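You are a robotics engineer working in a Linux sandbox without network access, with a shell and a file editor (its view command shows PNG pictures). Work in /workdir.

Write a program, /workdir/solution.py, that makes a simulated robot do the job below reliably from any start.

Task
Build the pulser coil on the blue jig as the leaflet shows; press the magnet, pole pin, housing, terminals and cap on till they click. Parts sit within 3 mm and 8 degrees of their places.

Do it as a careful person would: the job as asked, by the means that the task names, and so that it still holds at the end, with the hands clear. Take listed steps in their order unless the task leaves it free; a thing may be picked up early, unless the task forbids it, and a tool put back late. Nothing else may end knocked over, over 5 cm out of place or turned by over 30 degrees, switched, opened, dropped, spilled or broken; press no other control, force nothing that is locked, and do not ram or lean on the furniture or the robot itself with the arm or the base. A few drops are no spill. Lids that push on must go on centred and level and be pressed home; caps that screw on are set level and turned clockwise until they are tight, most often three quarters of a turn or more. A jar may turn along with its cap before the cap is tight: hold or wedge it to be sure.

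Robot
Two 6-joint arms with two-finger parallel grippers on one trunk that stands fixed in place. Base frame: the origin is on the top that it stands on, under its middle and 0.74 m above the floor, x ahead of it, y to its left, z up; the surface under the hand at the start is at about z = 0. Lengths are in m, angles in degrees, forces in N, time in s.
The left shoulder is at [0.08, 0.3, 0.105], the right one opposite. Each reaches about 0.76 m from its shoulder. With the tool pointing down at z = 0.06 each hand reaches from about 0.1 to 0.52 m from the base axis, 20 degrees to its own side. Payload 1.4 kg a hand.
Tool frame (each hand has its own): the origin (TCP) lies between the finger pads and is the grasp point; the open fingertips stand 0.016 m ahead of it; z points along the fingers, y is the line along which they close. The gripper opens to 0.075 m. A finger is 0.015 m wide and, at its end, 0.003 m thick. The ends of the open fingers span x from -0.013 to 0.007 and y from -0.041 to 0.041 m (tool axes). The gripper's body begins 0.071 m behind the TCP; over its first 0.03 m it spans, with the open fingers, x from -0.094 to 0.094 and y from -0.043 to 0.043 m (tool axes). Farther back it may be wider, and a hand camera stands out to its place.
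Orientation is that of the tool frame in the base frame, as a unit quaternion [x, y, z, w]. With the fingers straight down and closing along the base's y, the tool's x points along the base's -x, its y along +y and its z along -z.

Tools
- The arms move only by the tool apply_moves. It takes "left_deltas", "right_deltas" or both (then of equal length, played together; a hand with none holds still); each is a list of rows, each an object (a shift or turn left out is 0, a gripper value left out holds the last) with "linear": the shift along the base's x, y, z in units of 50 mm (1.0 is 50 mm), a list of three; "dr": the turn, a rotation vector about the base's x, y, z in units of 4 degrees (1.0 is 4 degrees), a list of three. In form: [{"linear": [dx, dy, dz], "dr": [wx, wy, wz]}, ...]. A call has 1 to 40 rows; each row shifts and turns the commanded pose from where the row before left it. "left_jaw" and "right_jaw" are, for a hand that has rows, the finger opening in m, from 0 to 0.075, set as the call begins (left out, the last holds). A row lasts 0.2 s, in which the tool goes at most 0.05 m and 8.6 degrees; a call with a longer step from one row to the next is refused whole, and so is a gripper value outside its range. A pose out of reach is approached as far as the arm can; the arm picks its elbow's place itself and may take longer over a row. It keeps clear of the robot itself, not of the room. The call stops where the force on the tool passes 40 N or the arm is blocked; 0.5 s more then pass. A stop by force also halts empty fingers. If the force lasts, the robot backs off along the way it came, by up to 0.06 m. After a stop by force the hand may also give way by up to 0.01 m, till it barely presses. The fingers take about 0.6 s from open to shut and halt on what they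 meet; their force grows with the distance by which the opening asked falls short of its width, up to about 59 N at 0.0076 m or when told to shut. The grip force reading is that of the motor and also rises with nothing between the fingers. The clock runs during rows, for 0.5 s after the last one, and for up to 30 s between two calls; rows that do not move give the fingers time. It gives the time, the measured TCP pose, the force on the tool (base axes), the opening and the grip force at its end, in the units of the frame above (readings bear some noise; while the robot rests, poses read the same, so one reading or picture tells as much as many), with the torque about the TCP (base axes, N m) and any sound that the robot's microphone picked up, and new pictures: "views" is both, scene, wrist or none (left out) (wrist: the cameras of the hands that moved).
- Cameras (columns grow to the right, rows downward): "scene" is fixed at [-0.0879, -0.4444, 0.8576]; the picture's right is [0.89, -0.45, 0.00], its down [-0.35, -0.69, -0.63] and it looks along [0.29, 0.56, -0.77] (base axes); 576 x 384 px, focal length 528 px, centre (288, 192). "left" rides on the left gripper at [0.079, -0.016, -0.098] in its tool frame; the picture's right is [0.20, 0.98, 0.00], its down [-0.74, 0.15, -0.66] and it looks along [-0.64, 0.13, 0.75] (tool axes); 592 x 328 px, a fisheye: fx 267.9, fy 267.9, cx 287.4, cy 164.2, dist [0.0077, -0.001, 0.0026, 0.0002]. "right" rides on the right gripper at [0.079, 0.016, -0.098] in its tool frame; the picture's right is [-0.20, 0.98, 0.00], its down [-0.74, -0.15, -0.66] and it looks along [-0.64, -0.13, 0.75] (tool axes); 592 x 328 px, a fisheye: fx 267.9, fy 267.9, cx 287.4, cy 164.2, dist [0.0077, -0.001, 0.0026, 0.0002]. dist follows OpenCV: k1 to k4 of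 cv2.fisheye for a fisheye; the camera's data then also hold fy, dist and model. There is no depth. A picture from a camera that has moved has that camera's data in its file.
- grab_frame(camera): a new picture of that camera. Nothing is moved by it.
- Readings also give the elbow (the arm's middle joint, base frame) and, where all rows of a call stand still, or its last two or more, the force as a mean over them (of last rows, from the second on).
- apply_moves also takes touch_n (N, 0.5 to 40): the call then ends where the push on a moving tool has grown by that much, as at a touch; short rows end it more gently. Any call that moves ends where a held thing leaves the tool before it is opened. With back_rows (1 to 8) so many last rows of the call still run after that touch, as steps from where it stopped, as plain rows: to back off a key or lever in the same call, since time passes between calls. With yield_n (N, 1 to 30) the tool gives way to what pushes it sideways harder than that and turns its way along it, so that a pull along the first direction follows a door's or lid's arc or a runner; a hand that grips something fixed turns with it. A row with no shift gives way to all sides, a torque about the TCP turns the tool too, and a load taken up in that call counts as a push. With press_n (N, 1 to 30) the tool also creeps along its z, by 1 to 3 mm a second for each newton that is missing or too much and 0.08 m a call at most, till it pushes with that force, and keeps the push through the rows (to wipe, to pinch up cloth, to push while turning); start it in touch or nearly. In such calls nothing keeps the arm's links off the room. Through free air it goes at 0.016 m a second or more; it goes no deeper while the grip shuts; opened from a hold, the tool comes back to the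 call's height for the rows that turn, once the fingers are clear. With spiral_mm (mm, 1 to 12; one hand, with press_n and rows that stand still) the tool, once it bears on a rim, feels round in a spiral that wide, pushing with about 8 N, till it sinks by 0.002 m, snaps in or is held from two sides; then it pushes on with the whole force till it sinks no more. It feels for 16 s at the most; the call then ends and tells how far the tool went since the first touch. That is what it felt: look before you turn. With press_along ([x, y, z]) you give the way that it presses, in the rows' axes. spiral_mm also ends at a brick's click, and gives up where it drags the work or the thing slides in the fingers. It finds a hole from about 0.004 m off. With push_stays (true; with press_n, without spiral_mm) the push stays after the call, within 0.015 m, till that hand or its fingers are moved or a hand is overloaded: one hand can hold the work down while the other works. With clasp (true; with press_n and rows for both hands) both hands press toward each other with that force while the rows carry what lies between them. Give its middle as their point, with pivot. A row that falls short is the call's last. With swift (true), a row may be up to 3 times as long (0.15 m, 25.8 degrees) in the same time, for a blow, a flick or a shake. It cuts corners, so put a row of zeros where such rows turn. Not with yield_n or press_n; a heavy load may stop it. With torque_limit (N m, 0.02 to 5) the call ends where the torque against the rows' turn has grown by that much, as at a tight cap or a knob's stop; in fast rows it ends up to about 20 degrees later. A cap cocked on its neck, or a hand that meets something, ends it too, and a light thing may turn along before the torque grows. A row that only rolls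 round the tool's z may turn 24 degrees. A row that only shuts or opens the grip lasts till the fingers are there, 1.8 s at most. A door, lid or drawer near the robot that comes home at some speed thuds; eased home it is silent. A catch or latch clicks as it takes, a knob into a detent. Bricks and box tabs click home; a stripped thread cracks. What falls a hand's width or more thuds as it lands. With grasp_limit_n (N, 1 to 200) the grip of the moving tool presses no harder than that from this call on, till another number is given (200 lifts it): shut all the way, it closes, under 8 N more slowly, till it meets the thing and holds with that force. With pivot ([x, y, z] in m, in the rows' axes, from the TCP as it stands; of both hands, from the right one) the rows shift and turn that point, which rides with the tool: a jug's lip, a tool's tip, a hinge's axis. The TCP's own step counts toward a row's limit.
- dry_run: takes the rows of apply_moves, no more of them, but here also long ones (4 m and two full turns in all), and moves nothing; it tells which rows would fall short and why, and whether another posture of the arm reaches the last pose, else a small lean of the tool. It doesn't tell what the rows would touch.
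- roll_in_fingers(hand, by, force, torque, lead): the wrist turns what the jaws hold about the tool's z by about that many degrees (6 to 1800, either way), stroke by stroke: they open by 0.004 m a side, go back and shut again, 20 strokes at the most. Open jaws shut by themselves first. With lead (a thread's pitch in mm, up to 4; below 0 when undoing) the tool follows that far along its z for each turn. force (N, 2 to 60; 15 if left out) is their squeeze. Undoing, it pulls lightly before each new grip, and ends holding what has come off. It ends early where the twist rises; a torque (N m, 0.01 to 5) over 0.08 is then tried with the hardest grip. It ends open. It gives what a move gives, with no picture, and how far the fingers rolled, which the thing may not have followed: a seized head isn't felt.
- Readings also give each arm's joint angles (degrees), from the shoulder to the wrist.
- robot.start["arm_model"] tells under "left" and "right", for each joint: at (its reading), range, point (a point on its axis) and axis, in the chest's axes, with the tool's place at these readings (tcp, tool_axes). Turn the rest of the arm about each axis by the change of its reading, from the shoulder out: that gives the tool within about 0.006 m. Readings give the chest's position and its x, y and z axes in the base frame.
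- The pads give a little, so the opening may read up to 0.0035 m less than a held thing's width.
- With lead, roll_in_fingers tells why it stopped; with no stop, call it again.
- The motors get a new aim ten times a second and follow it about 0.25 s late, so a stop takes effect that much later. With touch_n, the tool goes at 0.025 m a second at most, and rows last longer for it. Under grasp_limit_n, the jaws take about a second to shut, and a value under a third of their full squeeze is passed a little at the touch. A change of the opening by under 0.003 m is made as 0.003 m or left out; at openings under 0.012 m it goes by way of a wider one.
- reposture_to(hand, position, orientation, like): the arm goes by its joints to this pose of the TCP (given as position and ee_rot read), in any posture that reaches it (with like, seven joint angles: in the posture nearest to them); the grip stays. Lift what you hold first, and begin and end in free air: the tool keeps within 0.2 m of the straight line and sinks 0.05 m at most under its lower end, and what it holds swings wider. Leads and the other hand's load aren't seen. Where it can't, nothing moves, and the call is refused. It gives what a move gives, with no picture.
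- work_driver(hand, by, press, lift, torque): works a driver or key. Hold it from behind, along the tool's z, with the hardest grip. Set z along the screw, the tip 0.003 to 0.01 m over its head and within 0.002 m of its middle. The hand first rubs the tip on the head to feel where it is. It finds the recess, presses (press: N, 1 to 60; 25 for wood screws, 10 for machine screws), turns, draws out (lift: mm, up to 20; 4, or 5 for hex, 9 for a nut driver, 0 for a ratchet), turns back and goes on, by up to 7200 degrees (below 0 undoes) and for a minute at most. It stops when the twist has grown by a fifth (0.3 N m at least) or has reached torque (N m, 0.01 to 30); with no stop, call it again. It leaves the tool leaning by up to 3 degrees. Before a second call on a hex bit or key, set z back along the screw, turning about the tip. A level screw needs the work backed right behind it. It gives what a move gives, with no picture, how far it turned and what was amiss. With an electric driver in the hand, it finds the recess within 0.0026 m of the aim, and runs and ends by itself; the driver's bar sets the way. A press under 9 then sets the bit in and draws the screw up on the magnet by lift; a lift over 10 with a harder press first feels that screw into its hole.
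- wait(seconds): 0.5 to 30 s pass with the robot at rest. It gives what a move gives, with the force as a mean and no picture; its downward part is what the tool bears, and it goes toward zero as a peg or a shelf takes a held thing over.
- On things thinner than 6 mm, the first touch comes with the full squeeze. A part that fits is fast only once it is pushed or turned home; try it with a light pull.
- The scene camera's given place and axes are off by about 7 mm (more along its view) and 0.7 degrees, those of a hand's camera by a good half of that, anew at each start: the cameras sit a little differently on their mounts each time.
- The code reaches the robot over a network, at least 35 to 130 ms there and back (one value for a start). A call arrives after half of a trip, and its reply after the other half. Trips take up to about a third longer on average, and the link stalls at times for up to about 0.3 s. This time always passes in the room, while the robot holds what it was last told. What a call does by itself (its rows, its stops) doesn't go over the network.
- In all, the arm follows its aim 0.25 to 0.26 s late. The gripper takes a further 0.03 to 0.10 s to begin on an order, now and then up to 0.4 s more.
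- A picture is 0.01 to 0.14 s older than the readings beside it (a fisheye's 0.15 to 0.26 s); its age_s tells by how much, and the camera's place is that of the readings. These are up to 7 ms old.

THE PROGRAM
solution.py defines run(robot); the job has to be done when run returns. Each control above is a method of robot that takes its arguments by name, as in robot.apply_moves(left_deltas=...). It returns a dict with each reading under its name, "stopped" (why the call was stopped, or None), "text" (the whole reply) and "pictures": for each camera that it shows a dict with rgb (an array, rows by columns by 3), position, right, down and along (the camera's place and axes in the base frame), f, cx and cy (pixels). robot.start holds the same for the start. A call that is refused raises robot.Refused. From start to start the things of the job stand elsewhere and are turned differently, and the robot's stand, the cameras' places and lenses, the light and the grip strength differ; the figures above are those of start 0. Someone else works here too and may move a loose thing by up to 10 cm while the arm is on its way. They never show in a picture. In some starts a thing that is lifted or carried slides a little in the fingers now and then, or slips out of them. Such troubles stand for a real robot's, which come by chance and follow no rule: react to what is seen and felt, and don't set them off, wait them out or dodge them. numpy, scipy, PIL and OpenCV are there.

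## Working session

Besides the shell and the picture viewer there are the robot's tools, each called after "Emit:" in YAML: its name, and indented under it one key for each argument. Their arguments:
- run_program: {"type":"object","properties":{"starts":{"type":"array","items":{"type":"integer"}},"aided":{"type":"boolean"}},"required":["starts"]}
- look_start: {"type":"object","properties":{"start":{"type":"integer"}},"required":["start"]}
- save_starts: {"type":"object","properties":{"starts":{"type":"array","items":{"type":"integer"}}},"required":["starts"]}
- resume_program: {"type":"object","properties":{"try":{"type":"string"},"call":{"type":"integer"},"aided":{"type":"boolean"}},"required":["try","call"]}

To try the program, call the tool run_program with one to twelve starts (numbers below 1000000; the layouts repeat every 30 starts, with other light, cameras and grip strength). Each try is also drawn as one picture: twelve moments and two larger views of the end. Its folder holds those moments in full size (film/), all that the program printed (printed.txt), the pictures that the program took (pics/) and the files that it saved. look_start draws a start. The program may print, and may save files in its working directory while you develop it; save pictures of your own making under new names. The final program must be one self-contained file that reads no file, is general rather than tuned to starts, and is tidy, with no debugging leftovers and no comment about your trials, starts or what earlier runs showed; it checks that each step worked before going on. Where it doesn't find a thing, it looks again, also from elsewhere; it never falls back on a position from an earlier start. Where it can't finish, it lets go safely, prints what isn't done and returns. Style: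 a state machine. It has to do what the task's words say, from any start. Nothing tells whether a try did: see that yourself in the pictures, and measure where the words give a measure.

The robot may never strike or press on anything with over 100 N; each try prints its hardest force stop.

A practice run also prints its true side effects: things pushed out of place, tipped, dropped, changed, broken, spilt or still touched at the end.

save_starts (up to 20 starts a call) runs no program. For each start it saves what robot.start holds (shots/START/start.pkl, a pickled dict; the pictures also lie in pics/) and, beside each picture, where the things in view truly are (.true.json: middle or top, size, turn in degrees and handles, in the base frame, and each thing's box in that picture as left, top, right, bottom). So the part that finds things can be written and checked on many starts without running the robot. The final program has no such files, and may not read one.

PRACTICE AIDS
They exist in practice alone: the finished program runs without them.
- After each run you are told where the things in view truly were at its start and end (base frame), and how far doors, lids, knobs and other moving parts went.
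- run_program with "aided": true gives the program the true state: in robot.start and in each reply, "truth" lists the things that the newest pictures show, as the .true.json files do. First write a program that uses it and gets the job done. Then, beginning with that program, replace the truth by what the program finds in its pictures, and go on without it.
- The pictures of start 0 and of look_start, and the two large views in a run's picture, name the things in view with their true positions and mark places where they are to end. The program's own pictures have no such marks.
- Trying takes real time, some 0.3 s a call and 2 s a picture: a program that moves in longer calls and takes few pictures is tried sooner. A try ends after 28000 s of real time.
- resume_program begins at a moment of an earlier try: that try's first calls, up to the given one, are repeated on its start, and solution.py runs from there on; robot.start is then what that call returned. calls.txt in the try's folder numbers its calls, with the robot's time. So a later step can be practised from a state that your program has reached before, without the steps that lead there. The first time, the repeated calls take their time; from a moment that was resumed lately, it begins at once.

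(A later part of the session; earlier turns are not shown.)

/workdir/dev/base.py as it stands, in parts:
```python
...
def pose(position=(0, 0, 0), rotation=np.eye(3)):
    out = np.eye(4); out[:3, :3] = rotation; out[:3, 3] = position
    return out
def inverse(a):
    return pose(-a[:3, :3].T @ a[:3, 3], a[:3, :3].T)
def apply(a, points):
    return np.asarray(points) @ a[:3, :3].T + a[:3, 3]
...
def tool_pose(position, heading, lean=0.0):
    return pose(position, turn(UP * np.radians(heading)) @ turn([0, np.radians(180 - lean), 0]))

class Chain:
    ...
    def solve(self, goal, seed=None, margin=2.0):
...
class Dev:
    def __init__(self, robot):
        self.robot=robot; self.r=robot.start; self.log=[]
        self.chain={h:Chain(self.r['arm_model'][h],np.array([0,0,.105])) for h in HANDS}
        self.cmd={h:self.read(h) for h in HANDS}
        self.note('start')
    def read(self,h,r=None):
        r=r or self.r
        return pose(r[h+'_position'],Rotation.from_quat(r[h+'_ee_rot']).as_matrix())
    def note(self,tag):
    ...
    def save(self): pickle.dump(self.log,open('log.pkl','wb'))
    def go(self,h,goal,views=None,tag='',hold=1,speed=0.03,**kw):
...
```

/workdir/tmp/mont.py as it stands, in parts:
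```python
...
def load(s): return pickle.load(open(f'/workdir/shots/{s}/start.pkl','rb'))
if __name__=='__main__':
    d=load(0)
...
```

```bash
cd /workdir; cat > tmp/an1.py <<'E'
import sys; sys.path.insert(0,'dev')
from base import *
def plot(series,W=900,H=260,title=''):
    im=np.full((H,W,3),255,np.uint8)
    lo=min(np.min(s) for s in series);hi=max(np.max(s) for s in series)
    cols=[(0,0,255),(0,160,0),(255,0,0),(0,160,200),(200,0,200),(100,100,100)]
    y0=int(H-10-(0-lo)/(hi-lo)*(H-30));cv2.line(im,(0,y0),(W,y0),(200,200,200))
    for k,s in enumerate(series):
        p=np.c_[np.linspace(40,W-10,len(s)),H-10-(np.array(s)-lo)/(hi-lo)*(H-30)].astype(np.int32)
        cv2.polylines(im,[p],False,cols[k%6],1,cv2.LINE_AA)
    cv2.putText(im,f'{title} {lo:.2f}..{hi:.2f}',(5,14),0,.5,(0,0,0))
    return im
if __name__=='__main__':
  rows=[]
  for s in (0,3):
    L=pickle.load(open(f'runs/005_start{s}/log.pkl','rb'))
    st=[l for l in L if l['tag'].startswith('step')]
    for h,S in (('right',st[:61]),('left',st[61:])):
        ch=Chain(L[0]['r']['arm_model'][h],np.array([0,0,.105]))
        c=np.array([l['cmd'][h][:3,3] for l in S])*1000;m=np.array([l['r'][h+'_position'] for l in S])*1000
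        qc=np.degrees([ch.solve(l['cmd'][h]) for l in S]);qm=np.array([l['r'][h+'_joint angles'] for l in S])[:,Chain.REAL]
        rows.append(np.hstack([plot(list((m-c[0]).T)+list((c-c[0]).T),title=f'{s} {h} pos'),plot(list((qm-qc).T),title='qm-qc')]))
        C=[l for l in L if l['tag']=='cal'];C=C[:16] if h=='right' else C[16:]
        if s==0:
          for l in C[:10]:
            print(h,(np.array(l['r'][h+'_joint angles'])[Chain.REAL]-np.degrees(ch.solve(l['cmd'][h]))).round(1),((l['r'][h+'_position']-l['cmd'][h][:3,3])*1000).round(1),l['r'][h+'_mean force'])
  cv2.imwrite('tmp/a.png',np.vstack(rows))
  print(L[3]['r'].keys())
E
python3 tmp/an1.py; python3 -c "
import cv2,glob,numpy as np
fs=sorted(glob.glob('runs/005_start22/pics/*_right.png'))[1:7]+sorted(glob.glob('runs/005_start3/pics/*_left.png'))[1:4]
ims=[cv2.imread(f)[::-1,::-1] for f in fs]
cv2.imwrite('tmp/b.png',np.vstack([np.hstack(ims[i:i+3]) for i in (0,3,6)]))"
```

```text
right [-0.1  0.1 -0.   0.4 -0.4  0. ] [-1.  -1.6 -1.1] [-0.34, -1.09, -0.62]
right [ 0.3 -0.5  0.5 -0.3  0.3  0. ] [-1.6  0.2  0.7] [-0.88, -0.92, -0.41]
right [-0.2  0.1 -0.3  0.4 -0.2 -0.2] [ 0.  -0.4  0.5] [0.76, 1.15, 0.31]
right [ 0.1 -0.2  0.1 -0.1  0.1  0.2] [-0.6  0.3  0.4] [-1.18, -0.81, -0.61]
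right [ 0.1 -0.  -0.2  0.2 -0.1  0. ] [-0.8  0.6  1.1] [-0.13, -0.64, -0.53]
right [ 0.3  0.1 -0.8  0.7  0.2  0.3] [-0.4  1.6  3.2] [-0.31, -0.38, -0.1]
right [ 0.1  0.5 -0.4 -0.2 -0.1  0.1] [ 0.1  2.7 -0.8] [0.5, 0.75, 0.16]
right [ 0.4 -0.2  0.3 -0.4  0.4  0.3] [-1.2  0.9 -0.3] [-1.02, -0.93, -0.77]
right [-0.1 -0.2 -0.3  0.3 -0.1 -0.3] [ 0.3 -0.3  2.1] [0.44, -0.96, -0.61]
right [ 0.2  0.3 -0.7  0.7  0.4 -0.1] [-0.  -0.   1.8] [-0.67, -1.25, -0.52]
left [-0.  -0.6  0.8  0.  -0.3  0.2] [-2.4  2.6 -0.1] [-0.44, 0.16, -0.48]
left [ 0.1 -0.4  0.6 -0.3  0.2 -0.2] [-0.6  0.9 -0.4] [-0.82, 1.0, -0.25]
left [-0.1  0.2  0.4 -0.4 -0.5 -0.3] [-0.3  0.5 -2.9] [0.21, 0.4, -0.3]
left [ 0.2  0.2 -0.   0.2  0.4  0.1] [-0.6  0.4 -1. ] [0.8, -0.85, 0.11]
left [ 0.  -0.6  1.  -0.6  0.  -0.2] [-1.1  1.2 -0.8] [-0.58, 0.52, -0.23]
left [ 0.1  0.1 -0.   0.3  0.2  0.5] [-0.7  0.8 -0.4] [0.46, -0.57, 0.37]
left [ 0.1 -0.4  0.9 -0.6 -0.1  0.4] [-1.6  0.3 -1.8] [-0.55, 1.35, -0.94]
left [ 0.4  0.1  0.1  0.1  0.2 -0.1] [-1.8 -0.  -0.8] [-0.13, -0.49, 0.01]
left [-0.2 -0.2  0.6 -0.2 -0.2  0.1] [-0.9  2.  -1.7] [0.56, -0.78, 0.26]
left [-0.2  0.1  0.1 -0.  -0.5  0.3] [-0.8 -0.2 -0.9] [0.25, -0.82, 0.79]
dict_keys(['stopped', 'text', 'clock', 'left_position', 'left_ee_rot', 'left_ft_force', 'left_mean force', 'left_wrist_torque', 'left_gripper_width', 'left_gripper_force', 'left_joint angles', 'left_elbow', 'right_position', 'right_ee_rot', 'right_ft_force', 'right_mean force', 'right_wrist_torque', 'right_gripper_width', 'right_gripper_force', 'right_joint angles', 'right_elbow', "right joints allow a turn about the tool's z of", 'chest position', 'chest axes', 'truth', 'pictures'])
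```

View /workdir/tmp/a.png

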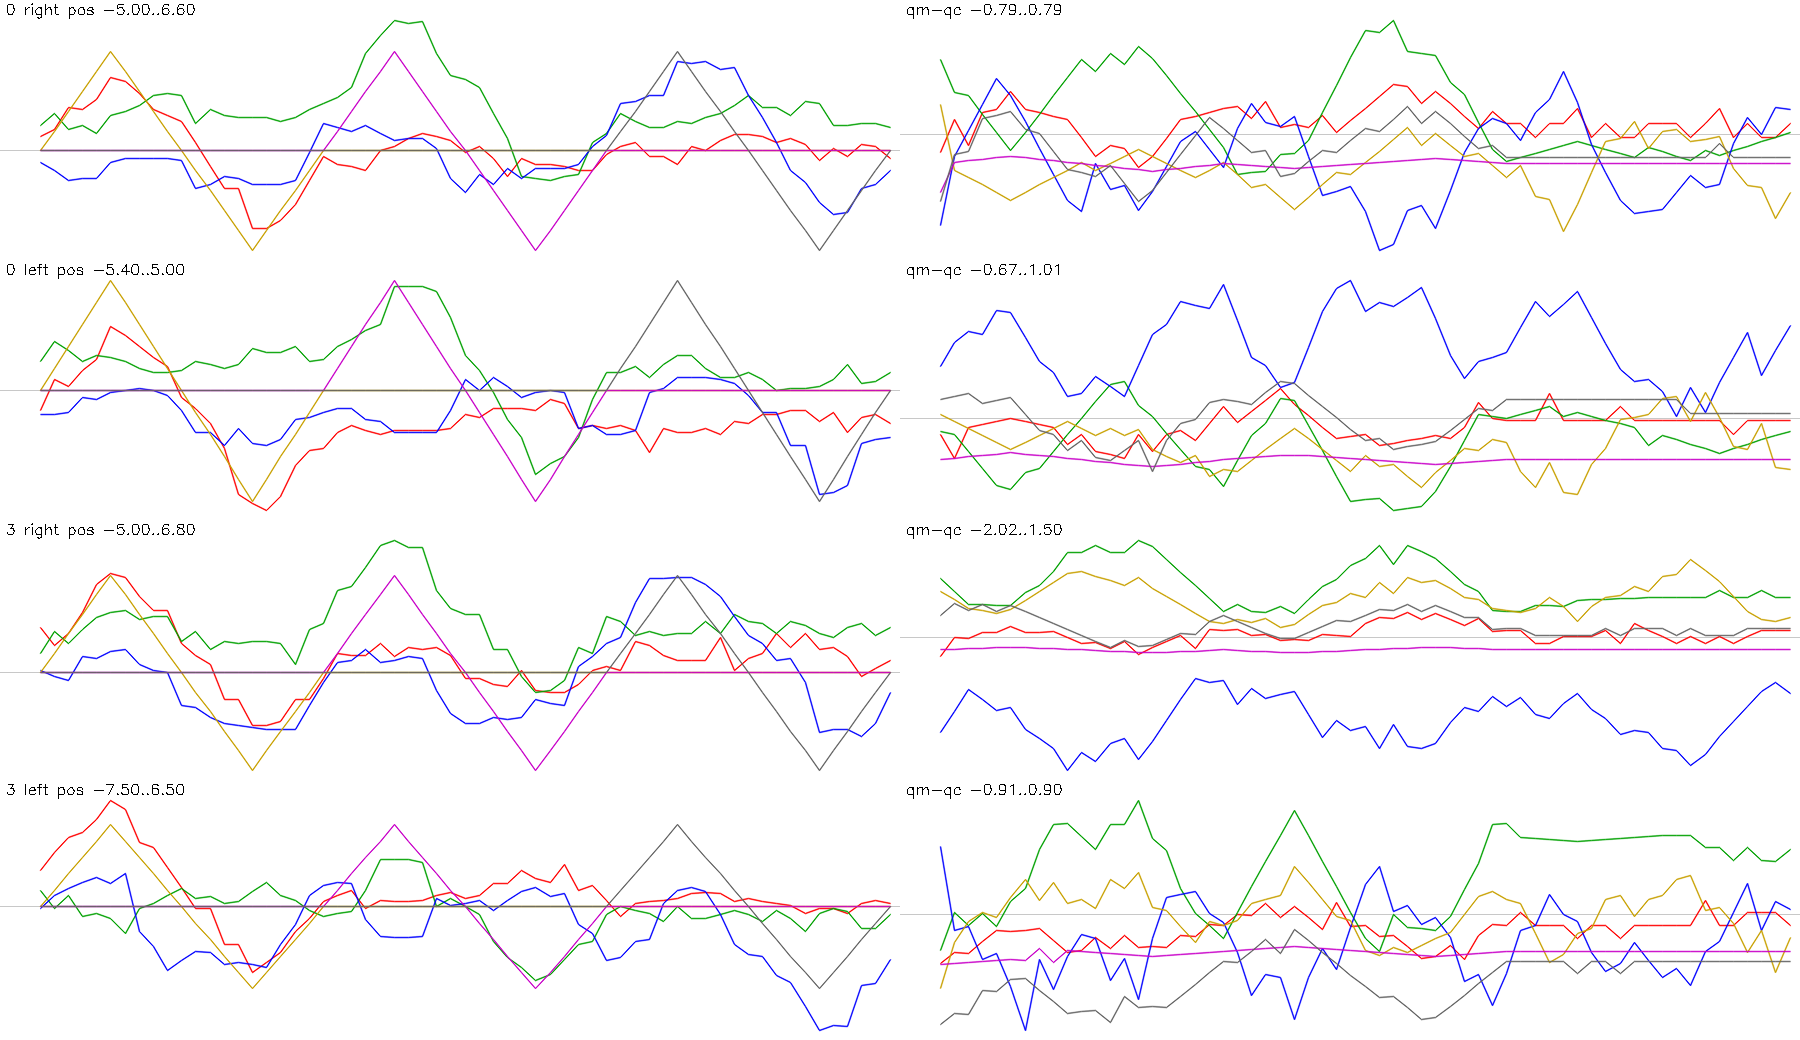

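View /workdir/tmp/b.png

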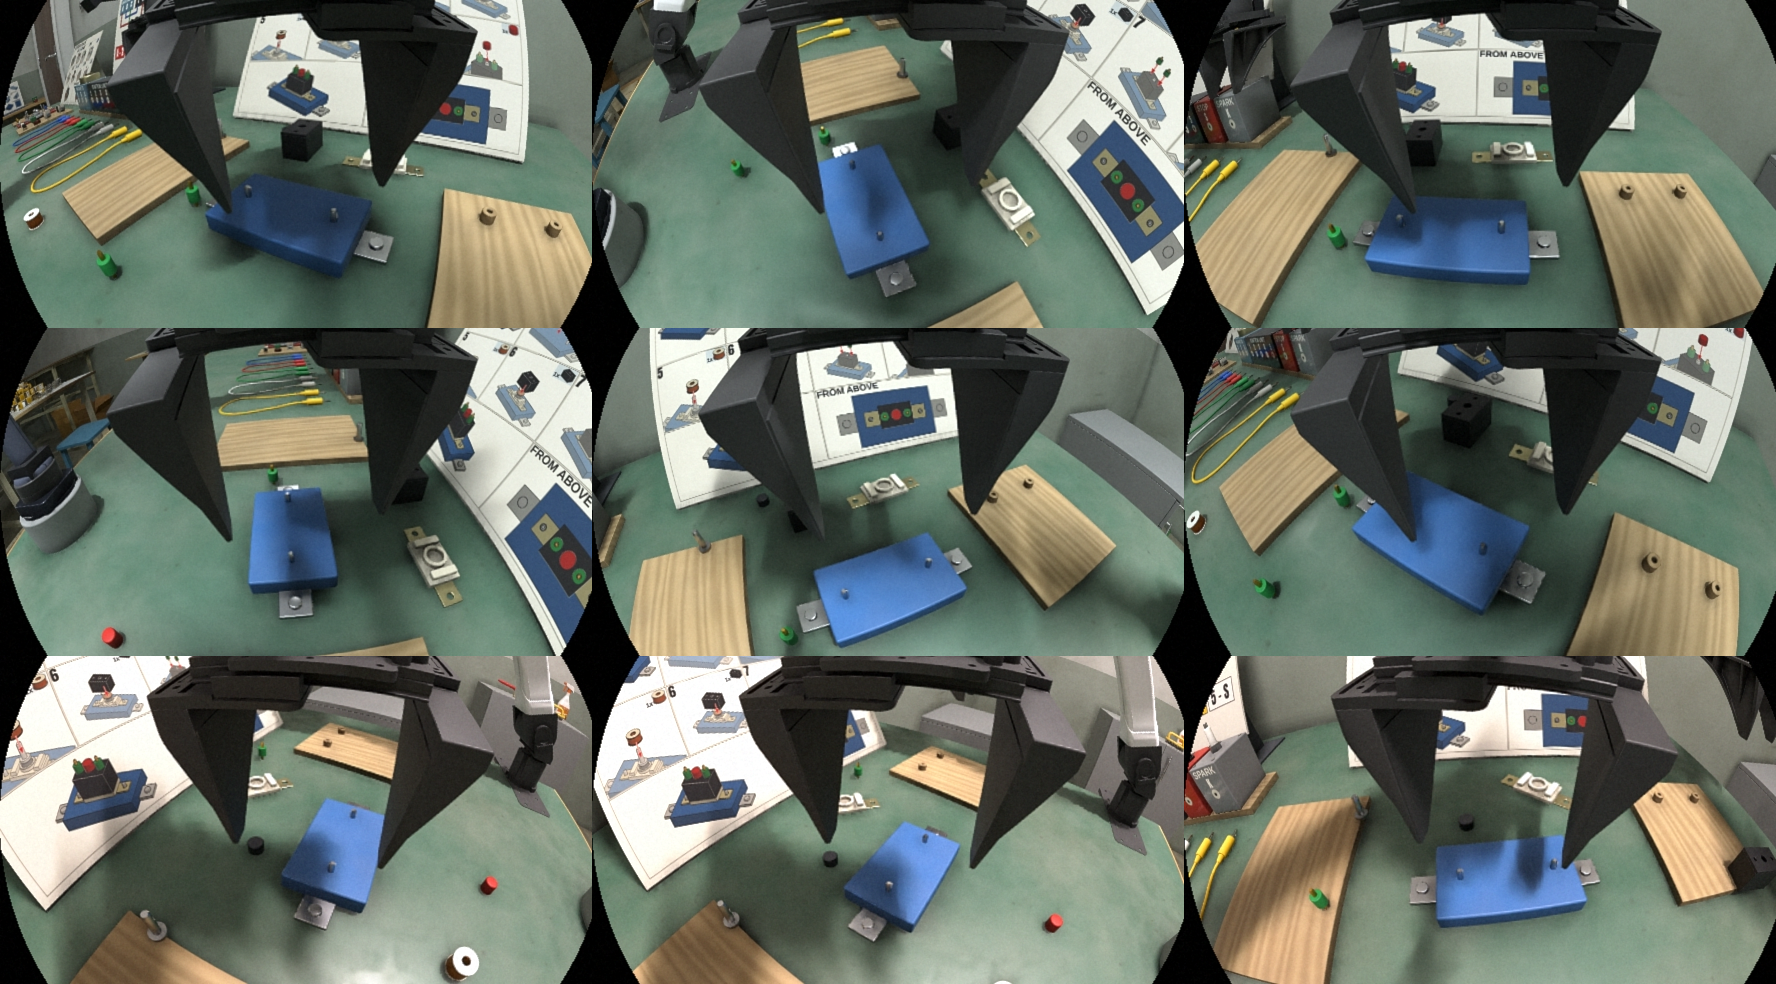

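```bash
cd /workdir; cat > dev/e2.py <<'E'
def run(robot):
    d=Dev(robot)
    T={t['name']:t for t in robot.start['truth']}
    try:
      for h,s in (('right',1),('left',-1)):
        home=d.cmd[h]
        d.go(h,tool_pose([0.3,-s*0.25,0.12],0))
        for n in ['coil bracket','wound bobbin','round magnet','pole pin','coil housing','green terminal','red pole cap']:
            if n not in T: continue
            c=np.array(T[n]['centre'])
            if (c[1]<0.04)!=(h=='right'): continue
            az=np.degrees(np.arctan2(c[1]+s*.3,c[0]-.06))
            for dh,ln,z,ahead in ((0,0,.06,.03),(35,25,.055,0.02),(-35,25,.055,0.02)):
                hd=az+dh
                p=c+ahead*np.array([np.cos(np.radians(hd)),np.sin(np.radians(hd)),0]);p[2]=z
                d.go(h,tool_pose(p,hd,ln),'wrist',tag=n,hold=1)
        for j in (0.075,0.045,0.02,0.0):
            d.go(h,tool_pose([0.25,-s*0.15,0.1],s*40),'wrist',tag='jaw',jaw=j,hold=6)
        d.go(h,tool_pose([0.3,-s*0.25,0.12],0))
        d.go(h,home)
    finally: d.save()
E
cat dev/base.py dev/e2.py > solution.py
```

```text
(no output)
```

Emit:
run_program:
  starts: [25,14,21]
  aided: true

```text
start 25: the program ran to its end; ended at 77 s after 35 calls; force stops 0; side effects: none; picture: runs/006_start25/film.png
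truly, at the start (base frame, m): coil bracket middle [0.341, 0.065, 0.006], turned 23.0 degrees; wound bobbin middle [0.25, 0.292, 0.007], turned 82.0 degrees; round magnet middle [0.155, 0.051, 0.005], turned -116.0 degrees; pole pin middle [0.207, -0.06, 0.005], turned 86.0 degrees; coil housing middle [0.319, 0.146, 0.024], turned -144.0 degrees; green terminal middle [0.127, -0.185, 0.013], turned 81.0 degrees; green terminal middle [0.352, -0.115, 0.013], turned -44.0 degrees; red pole cap middle [0.171, 0.087, 0.006], turned -136.0 degrees; yellow plug middle [0.301, 0.332, 0.007], turned -90.0 degrees; yellow plug middle [0.301, 0.388, 0.007], turned -90.0 degrees; white plug middle [0.301, 0.452, 0.007], turned -90.0 degrees; long parts board middle [0.25, 0.18, 0.005], turned -90.0 degrees; short parts board middle [0.24, -0.16, 0.009], turned -90.0 degrees; yellow lead middle [0.185, 0.36, 0.003]; white plug middle [0.301, 0.508, 0.007], turned -90.0 degrees; white lead middle [0.185, 0.48, 0.003]
truly, at the end (base frame, m): coil bracket middle [0.341, 0.065, 0.006], turned 23.0 degrees; wound bobbin middle [0.25, 0.292, 0.007], turned 82.0 degrees; round magnet middle [0.155, 0.051, 0.005], turned -116.0 degrees; pole pin middle [0.207, -0.06, 0.005], turned 86.0 degrees; coil housing middle [0.319, 0.146, 0.024], turned -144.0 degrees; green terminal middle [0.127, -0.185, 0.013], turned 81.0 degrees; green terminal middle [0.352, -0.115, 0.013], turned -44.0 degrees; red pole cap middle [0.171, 0.087, 0.006], turned -136.0 degrees; yellow plug middle [0.301, 0.332, 0.007], turned -90.0 degrees; yellow plug middle [0.301, 0.388, 0.007], turned -90.0 degrees; long parts board middle [0.25, 0.18, 0.005], turned -90.0 degrees; white plug middle [0.301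, 0.452, 0.007], turned -90.0 degrees; short parts board middle [0.24, -0.16, 0.009], turned -90.0 degrees; yellow lead middle [0.185, 0.36, 0.003]; white plug middle [0.301, 0.508, 0.007], turned -90.0 degrees; coil leaflet middle [0.517, 0.015, 0.133], turned -89.0 degrees
    wound bobbin ["left hand out of reach, approached as far as the arm can: row 7 (row 7: the arm would meet the robot's body; short by 0.002 m and 6.0 degrees)"] None
    round magnet ["left hand out of reach, approached as far as the arm can: row 1 (row 1: the arm would meet the robot's body; short by 0.029 m and 7.0 degrees)"] None
    round magnet ["left hand out of reach, approached as far as the arm can: row 1 (row 1: the arm would meet the robot's body; short by 0.029 m and 3.0 degrees)"] None
    round magnet ["left hand out of reach, approached as far as the arm can: row 1 (row 1: the arm would meet the robot's body; short by 0.019 m and 7.0 degrees)"] None

start 14: the program ran to its end; ended at 81 s after 33 calls; force stops 0; side effects: none; picture: runs/006_start14/film.png
truly, at the start (base frame, m): coil bracket middle [0.387, -0.137, 0.006], turned -124.0 degrees; wound bobbin middle [0.177, 0.064, 0.007], turned -155.0 degrees; round magnet middle [0.421, 0.029, 0.005], turned 94.0 degrees; pole pin middle [0.351, 0.172, 0.022], turned -131.0 degrees; coil housing middle [0.408, 0.079, 0.015], turned -21.0 degrees; green terminal middle [0.368, 0.068, 0.005], turned 103.0 degrees; green terminal middle [0.37, 0.086, 0.005], turned 131.0 degrees; red pole cap middle [0.216, -0.118, 0.015], turned 140.0 degrees; yellow plug middle [0.401, 0.332, 0.007], turned -90.0 degrees; yellow plug middle [0.401, 0.388, 0.007], turned -90.0 degrees; yellow lead middle [0.285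, 0.36, 0.003]; long parts board middle [0.327, 0.173, 0.005], turned -86.0 degrees; white plug middle [0.401, 0.452, 0.007], turned -90.0 degrees; white plug middle [0.401, 0.508, 0.007], turned -90.0 degrees; white lead middle [0.285, 0.48, 0.003]; green plug middle [0.401, 0.57, 0.006], turned -90.0 degrees
truly, at the end (base frame, m): coil bracket middle [0.387, -0.137, 0.006], turned -124.0 degrees; wound bobbin middle [0.177, 0.064, 0.007], turned -155.0 degrees; round magnet middle [0.421, 0.029, 0.005], turned 94.0 degrees; pole pin middle [0.351, 0.172, 0.022], turned -131.0 degrees; coil housing middle [0.41, 0.083, 0.015], turned -15.0 degrees; green terminal middle [0.368, 0.068, 0.005], turned 103.0 degrees; green terminal middle [0.37, 0.086, 0.005], turned 131.0 degrees; red pole cap middle [0.216, -0.118, 0.015], turned 140.0 degrees; yellow plug middle [0.401, 0.332, 0.007], turned -90.0 degrees; yellow plug middle [0.401, 0.388, 0.007], turned -90.0 degrees; yellow lead middle [0.285, 0.36, 0.003]; long parts board middle [0.327, 0.173, 0.005], turned -86.0 degrees; white plug middle [0.401, 0.452, 0.007], turned -90.0 degrees; white plug middle [0.401, 0.508, 0.007], turned -90.0 degrees; white lead middle [0.285, 0.48, 0.003]; green plug middle [0.401, 0.57, 0.006], turned -90.0 degrees
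unreachable right round magnet [0.4432 0.0492 0.06  ]
unreachable left coil housing [0.4333 0.0629 0.06  ]

start 21: the program ran to its end; ended at 79 s after 33 calls; force stops 0; side effects: none; picture: runs/006_start21/film.png
truly, at the start (base frame, m): coil bracket middle [0.173, 0.108, 0.006], turned -147.0 degrees; wound bobbin middle [0.252, 0.006, 0.007], turned 72.0 degrees; round magnet middle [0.15, -0.035, 0.005], turned 27.0 degrees; pole pin middle [0.268, -0.051, 0.013], turned 176.0 degrees; coil housing middle [0.416, -0.033, 0.015], turned 3.0 degrees; green terminal middle [0.365, -0.265, 0.013], turned -106.0 degrees; green terminal middle [0.287, -0.006, 0.013], turned 175.0 degrees; red pole cap middle [0.468, -0.061, 0.006], turned -124.0 degrees; yellow plug middle [0.401, 0.332, 0.007], turned -90.0 degrees; yellow plug middle [0.401, 0.388, 0.007], turned -90.0 degrees; long parts board middle [0.35, 0.18, 0.005], turned -90.0 degrees; yellow lead middle [0.285, 0.36, 0.003]; white plug middle [0.401, 0.452, 0.007], turned -90.0 degrees; short parts board middle [0.34, -0.16, 0.009], turned -90.0 degrees; white plug middle [0.401, 0.508, 0.007], turned -90.0 degrees; white lead middle [0.285, 0.48, 0.003]
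truly, at the end (base frame, m): coil bracket middle [0.173, 0.108, 0.006], turned -147.0 degrees; wound bobbin middle [0.252, 0.006, 0.007], turned 72.0 degrees; round magnet middle [0.15, -0.035, 0.005], turned 27.0 degrees; pole pin middle [0.268, -0.051, 0.013], turned 176.0 degrees; coil housing middle [0.416, -0.033, 0.015], turned 3.0 degrees; green terminal middle [0.365, -0.265, 0.013], turned -106.0 degrees; green terminal middle [0.287, -0.006, 0.013], turned 175.0 degrees; red pole cap middle [0.468, -0.061, 0.006], turned -124.0 degrees; yellow plug middle [0.401, 0.332, 0.007], turned -90.0 degrees; yellow plug middle [0.401, 0.388, 0.007], turned -90.0 degrees; long parts board middle [0.35, 0.18, 0.005], turned -90.0 degrees; yellow lead middle [0.285, 0.36, 0.003]; short parts board middle [0.34, -0.16, 0.009], turned -90.0 degrees; white plug middle [0.401, 0.452, 0.007], turned -90.0 degrees; white plug middle [0.401, 0.508, 0.007], turned -90.0 degrees; white lead middle [0.285, 0.48, 0.003]
unreachable right coil housing [ 0.44  -0.015  0.06 ]
unreachable right red pole cap [ 0.4939 -0.0458  0.06  ]
```

```bash
cd /workdir; cat > dev/cam.py <<'E'
class View:
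    def __init__(self, picture):
        self.rgb = np.ascontiguousarray(picture["rgb"])
        self.focal = np.array([picture["f"], picture.get("fy", picture["f"])])
        self.centre = np.array([picture["cx"], picture["cy"]]) - 0.5
        self.dist = np.array(picture["dist"]) if picture.get("model") == "fisheye" else None
        axes = np.array([picture["right"], picture["down"], picture["along"]]).T
        self.told = pose(picture["position"], Rotation.from_matrix(axes).as_matrix())
        self.pose = self.told
    def pixels(self, local):
        local = np.asarray(local, float)
        if self.dist is None:
            return local[..., :2] / local[..., 2:] * self.focal + self.centre
        off = np.maximum(np.linalg.norm(local[..., :2], axis=-1, keepdims=True), 1e-9)
        angle = np.arctan2(off, local[..., 2:])
        return local[..., :2] / off * angle * self._stretch(angle) * self.focal + self.centre
    def _stretch(self, angle):
        return np.polyval(np.r_[self.dist[::-1], 1.0], angle * angle)
    def project(self, points):
        return self.pixels(apply(inverse(self.pose), points))
    def local_rays(self, pixels):
        flat = (np.asarray(pixels, float) - self.centre) / self.focal
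        off = np.maximum(np.linalg.norm(flat, axis=-1, keepdims=True), 1e-9)
        if self.dist is None:
            angle = np.arctan(off)
        else:
            angle = off
            for _ in range(5): angle = off / self._stretch(angle)
        return np.concatenate([flat / off * np.sin(angle), np.cos(angle)], -1)
    def rays(self, pixels):
        return self.local_rays(pixels) @ self.pose[:3, :3].T
    def on_level(self, pixels, height):
        ray = self.rays(pixels)
        return self.pose[:3, 3] + ray * ((height - self.pose[2, 3]) / ray[..., 2:])
E
cat > dev/ut.py <<'E'
import sys,glob,json
exec(open('/workdir/dev/base.py').read()); exec(open('/workdir/dev/cam.py').read())
def crop(im,c,half,zoom,flip=True,gamma=1.0):
    M=np.array([[1/zoom,0,c[0]-half],[0,1/zoom,c[1]-half]])
    o=cv2.warpAffine(im,M,(int(2*half*zoom),)*2,flags=cv2.INTER_CUBIC|cv2.WARP_INVERSE_MAP)[...,::-1]
    if gamma!=1: o=(255*(o/255.)**gamma).astype(np.uint8)
    return np.ascontiguousarray(o[::-1,::-1] if flip else o)
def sheet(ims,cols,path='/workdir/tmp/a.png'):
    ims=list(ims)
    while len(ims)%cols: ims.append(np.zeros_like(ims[0]))
    cv2.imwrite(path,np.vstack([np.hstack(ims[i:i+cols]) for i in range(0,len(ims),cols)]))
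def loadlog(p): return pickle.load(open(f'/workdir/runs/{p}/log.pkl','rb'))
E
cat > tmp/v2.py <<'E'
exec(open('dev/ut.py').read())
by={}
for s in (25,14,21):
    for l in loadlog(f'006_start{s}'):
        r=l['r']
        if l['tag']=='start': T={t['name']:t for t in r['truth']}
        if l['tag'] in T:
            for c,p in r['pictures'].items():
                v=View(p);uv=v.project(T[l['tag']]['centre'])
                big='coil' in l['tag']
                if 'reach' in r['text']: continue
                by.setdefault(l['tag'],[]).append(crop(v.rgb,uv,110 if big else 50,2.7 if big else 3,gamma=.5 if 'hous' in l['tag'] else .8))
sheet(by['coil bracket'][:9],3,'tmp/a.png')
sheet(by['wound bobbin'][-6:]+by['pole pin'][1:7]+by['green terminal'][1:7]+by['round magnet'][-3:]+by['red pole cap'][:3],6,'tmp/b.png')
sheet([cv2.resize(i,None,fx=.75,fy=.75) for i in by['coil housing'][:8]],4,'tmp/c.png')
E
python3 tmp/v2.py
```

```text
(no output)
```

View /workdir/tmp/a.png

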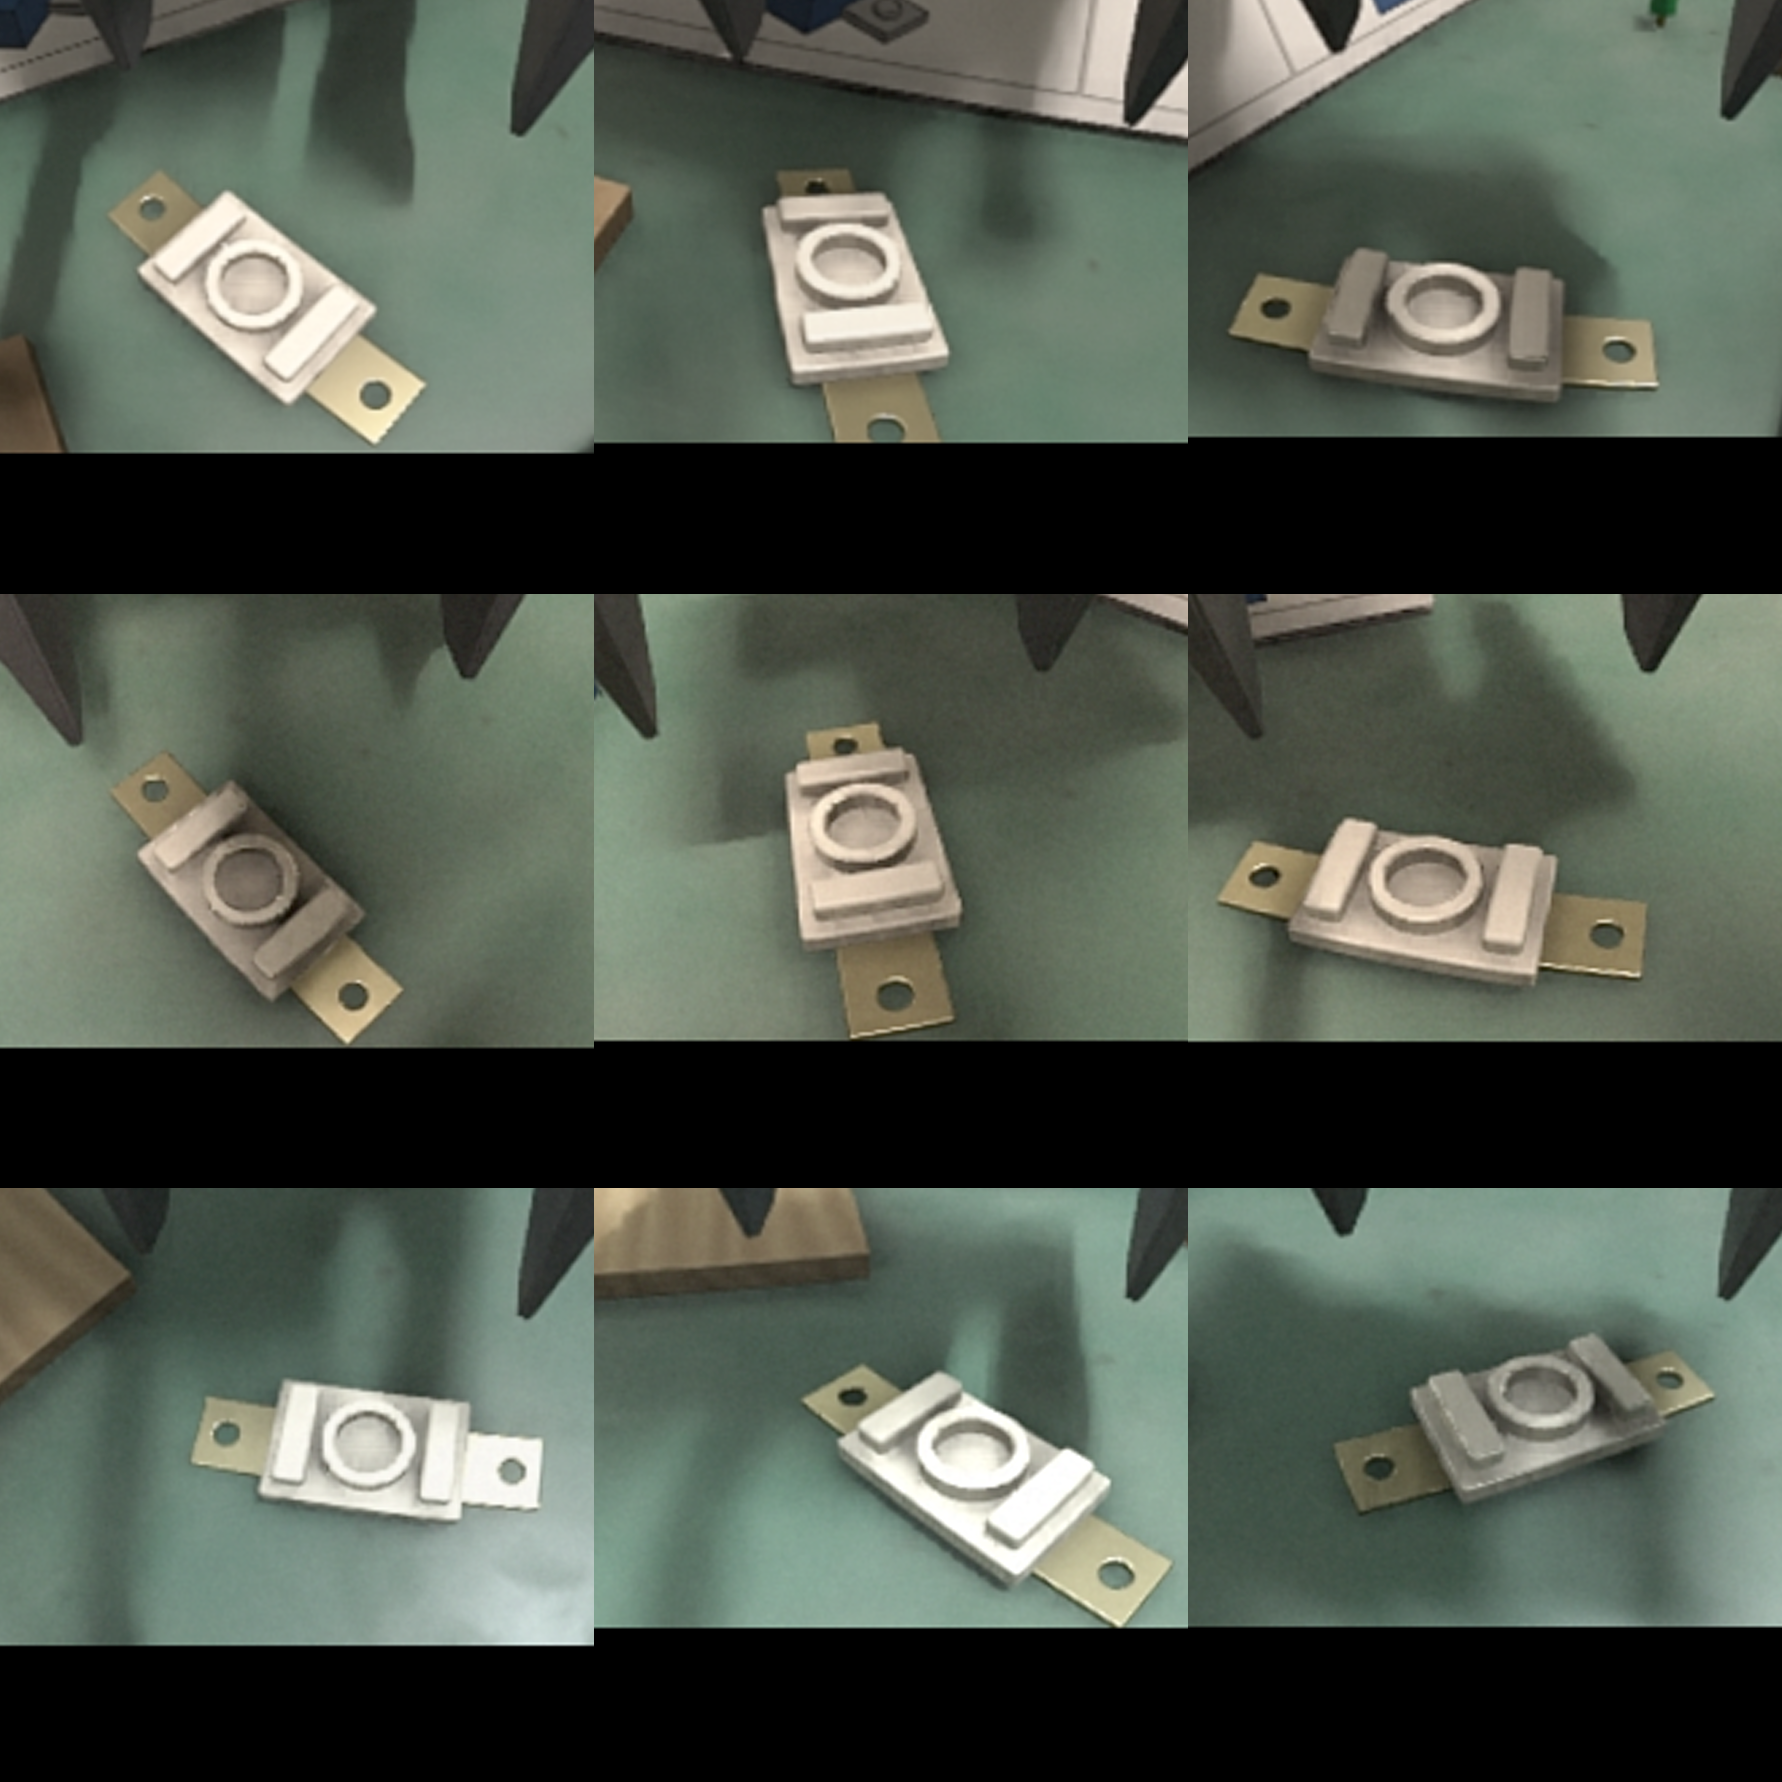

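View /workdir/tmp/b.png

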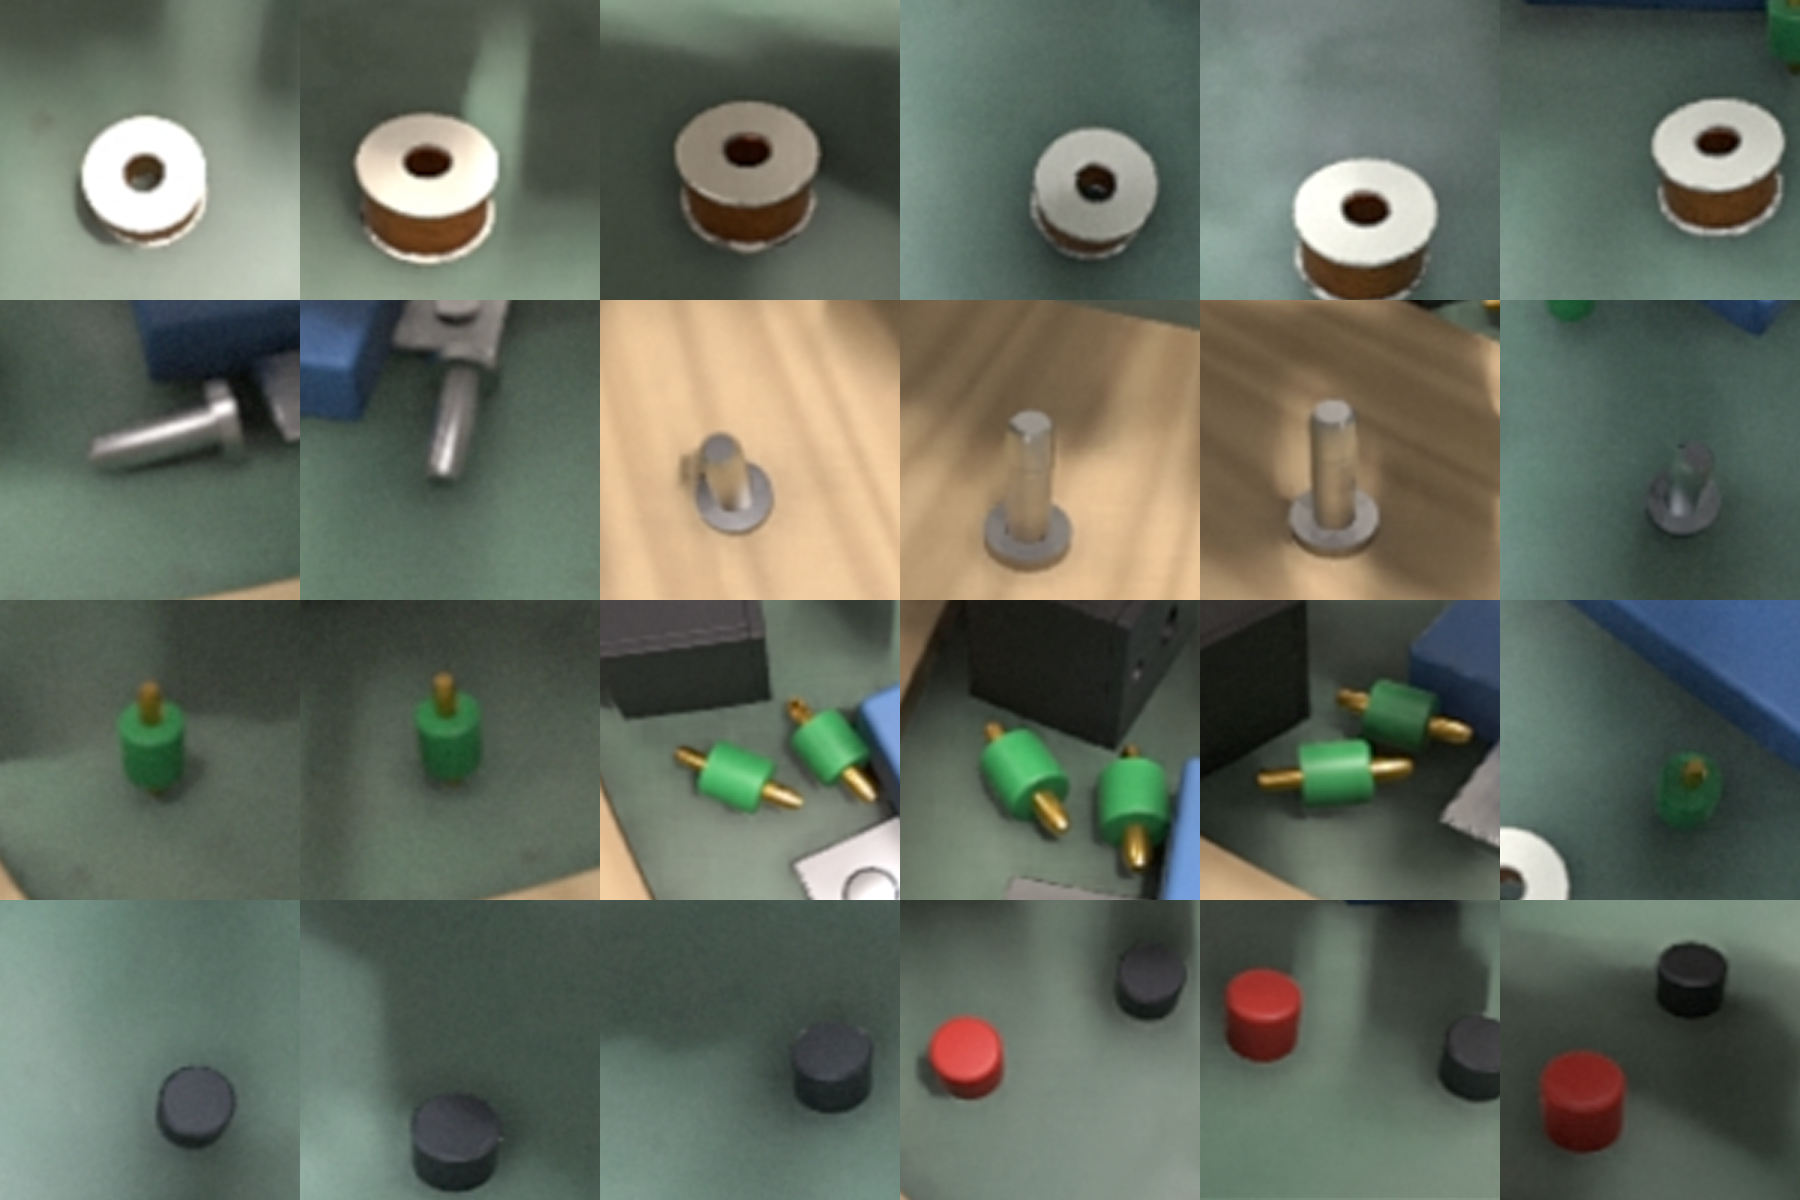

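View /workdir/tmp/c.png

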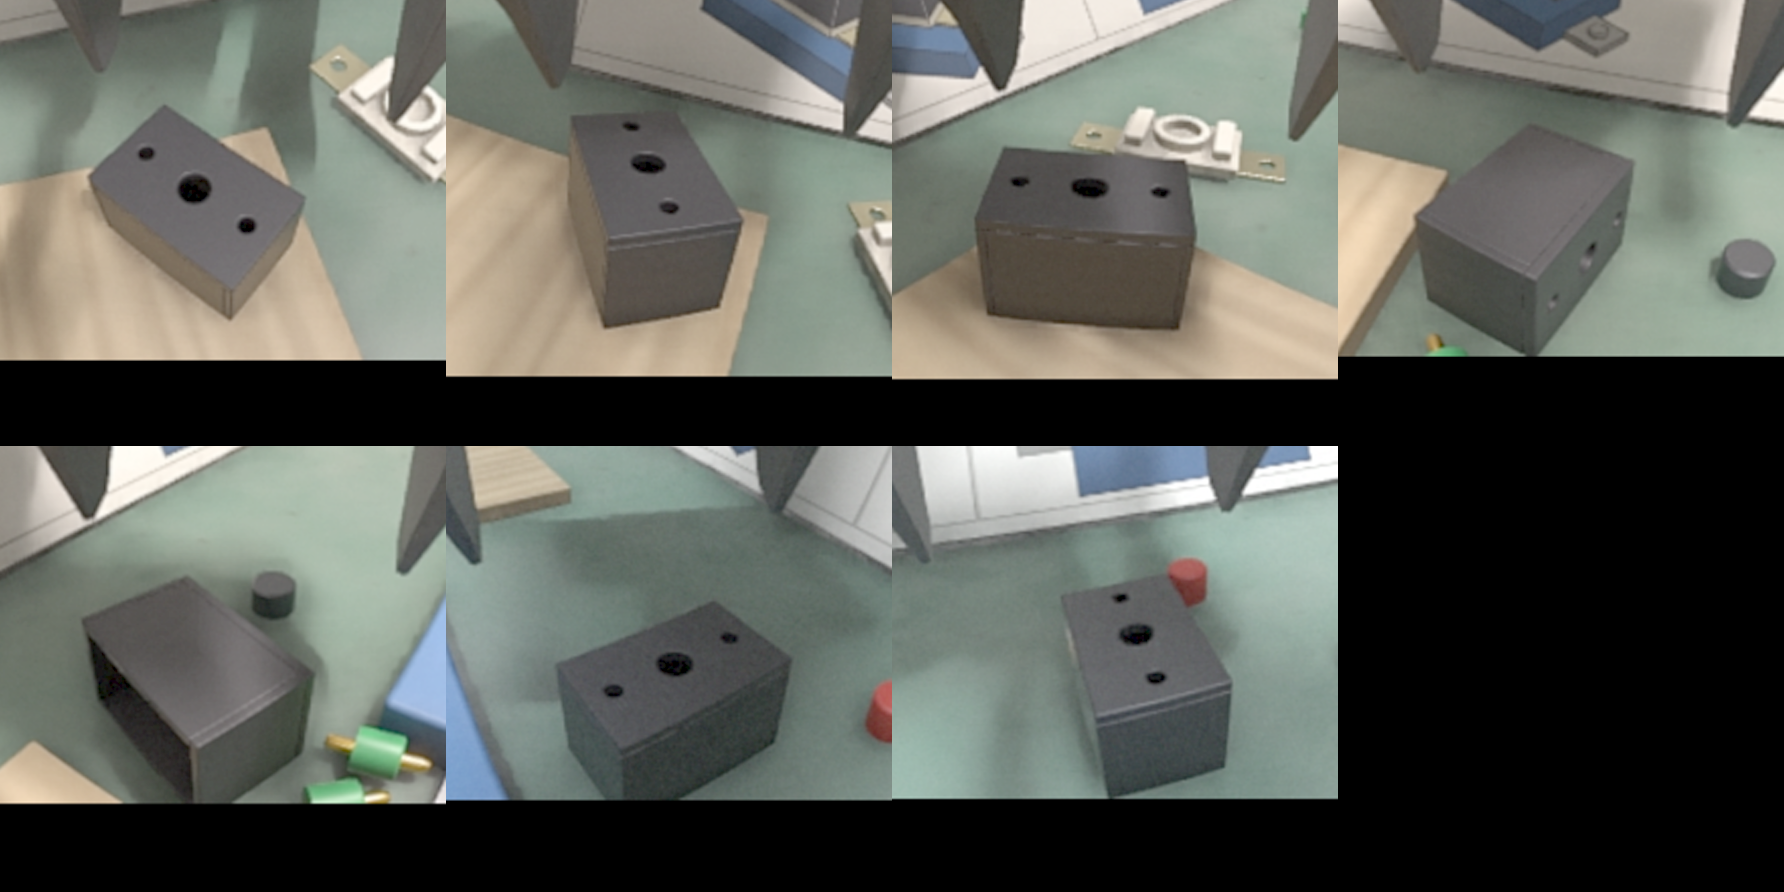

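```bash
cd /workdir; cat > tmp/v3.py <<'E'
exec(open('dev/ut.py').read())
ims=[];ims2=[]
for s in (25,21):
    for l in loadlog(f'006_start{s}'):
        r=l['r']
        if l['tag']=='jaw':
            for c,p in r['pictures'].items():
                v=View(p)
                T=pose(r[c+'_position'],Rotation.from_quat(r[c+'_ee_rot']).as_matrix())
                w=r[c+'_gripper_width']
                im=v.rgb.copy()
                for sg in(-1,1):
                  for z in (0,0.016):
                    u=v.project(apply(T,[0,sg*w/2,z]));cv2.circle(im,tuple(np.round(u).astype(int)),1,(255,0,0),-1)
                if w>.07: print(s,c,w,(inverse(T)@v.pose)[:3].ravel())
                if w<.07: ims.append(crop(im,(290,160),75,2,gamma=.6))
sheet(ims,6)
L=loadlog('005_start0')
for l in [l for l in L if l['tag']=='step0']:
    for c,p in l['r']['pictures'].items():
        if c!='scene':
            v=View(p);ims2.append(crop(v.rgb,v.project([.25,0,.01]),110,4,gamma=.8)[100:750])
sheet(ims2,2,'tmp/b.png')
E
python3 tmp/v3.py
```

```text
25 right 0.075 [-0.2026 -0.7385 -0.6431  0.0794  0.9793 -0.1529 -0.1328  0.0162 -0.0003 -0.6567  0.7542 -0.0976]
25 left 0.075 [ 0.2023 -0.7381 -0.6437  0.0796  0.9793  0.1524  0.133  -0.0155 -0.     -0.6573  0.7536 -0.0984]
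21 right 0.075 [-0.2033 -0.7393 -0.6419  0.0788  0.9791 -0.1533 -0.1334  0.0167  0.0002 -0.6556  0.7551 -0.0971]
21 left 0.075 [ 0.2016 -0.7375 -0.6446  0.0781  0.9795  0.1536  0.1306 -0.0156  0.0027 -0.6577  0.7533 -0.0982]
```

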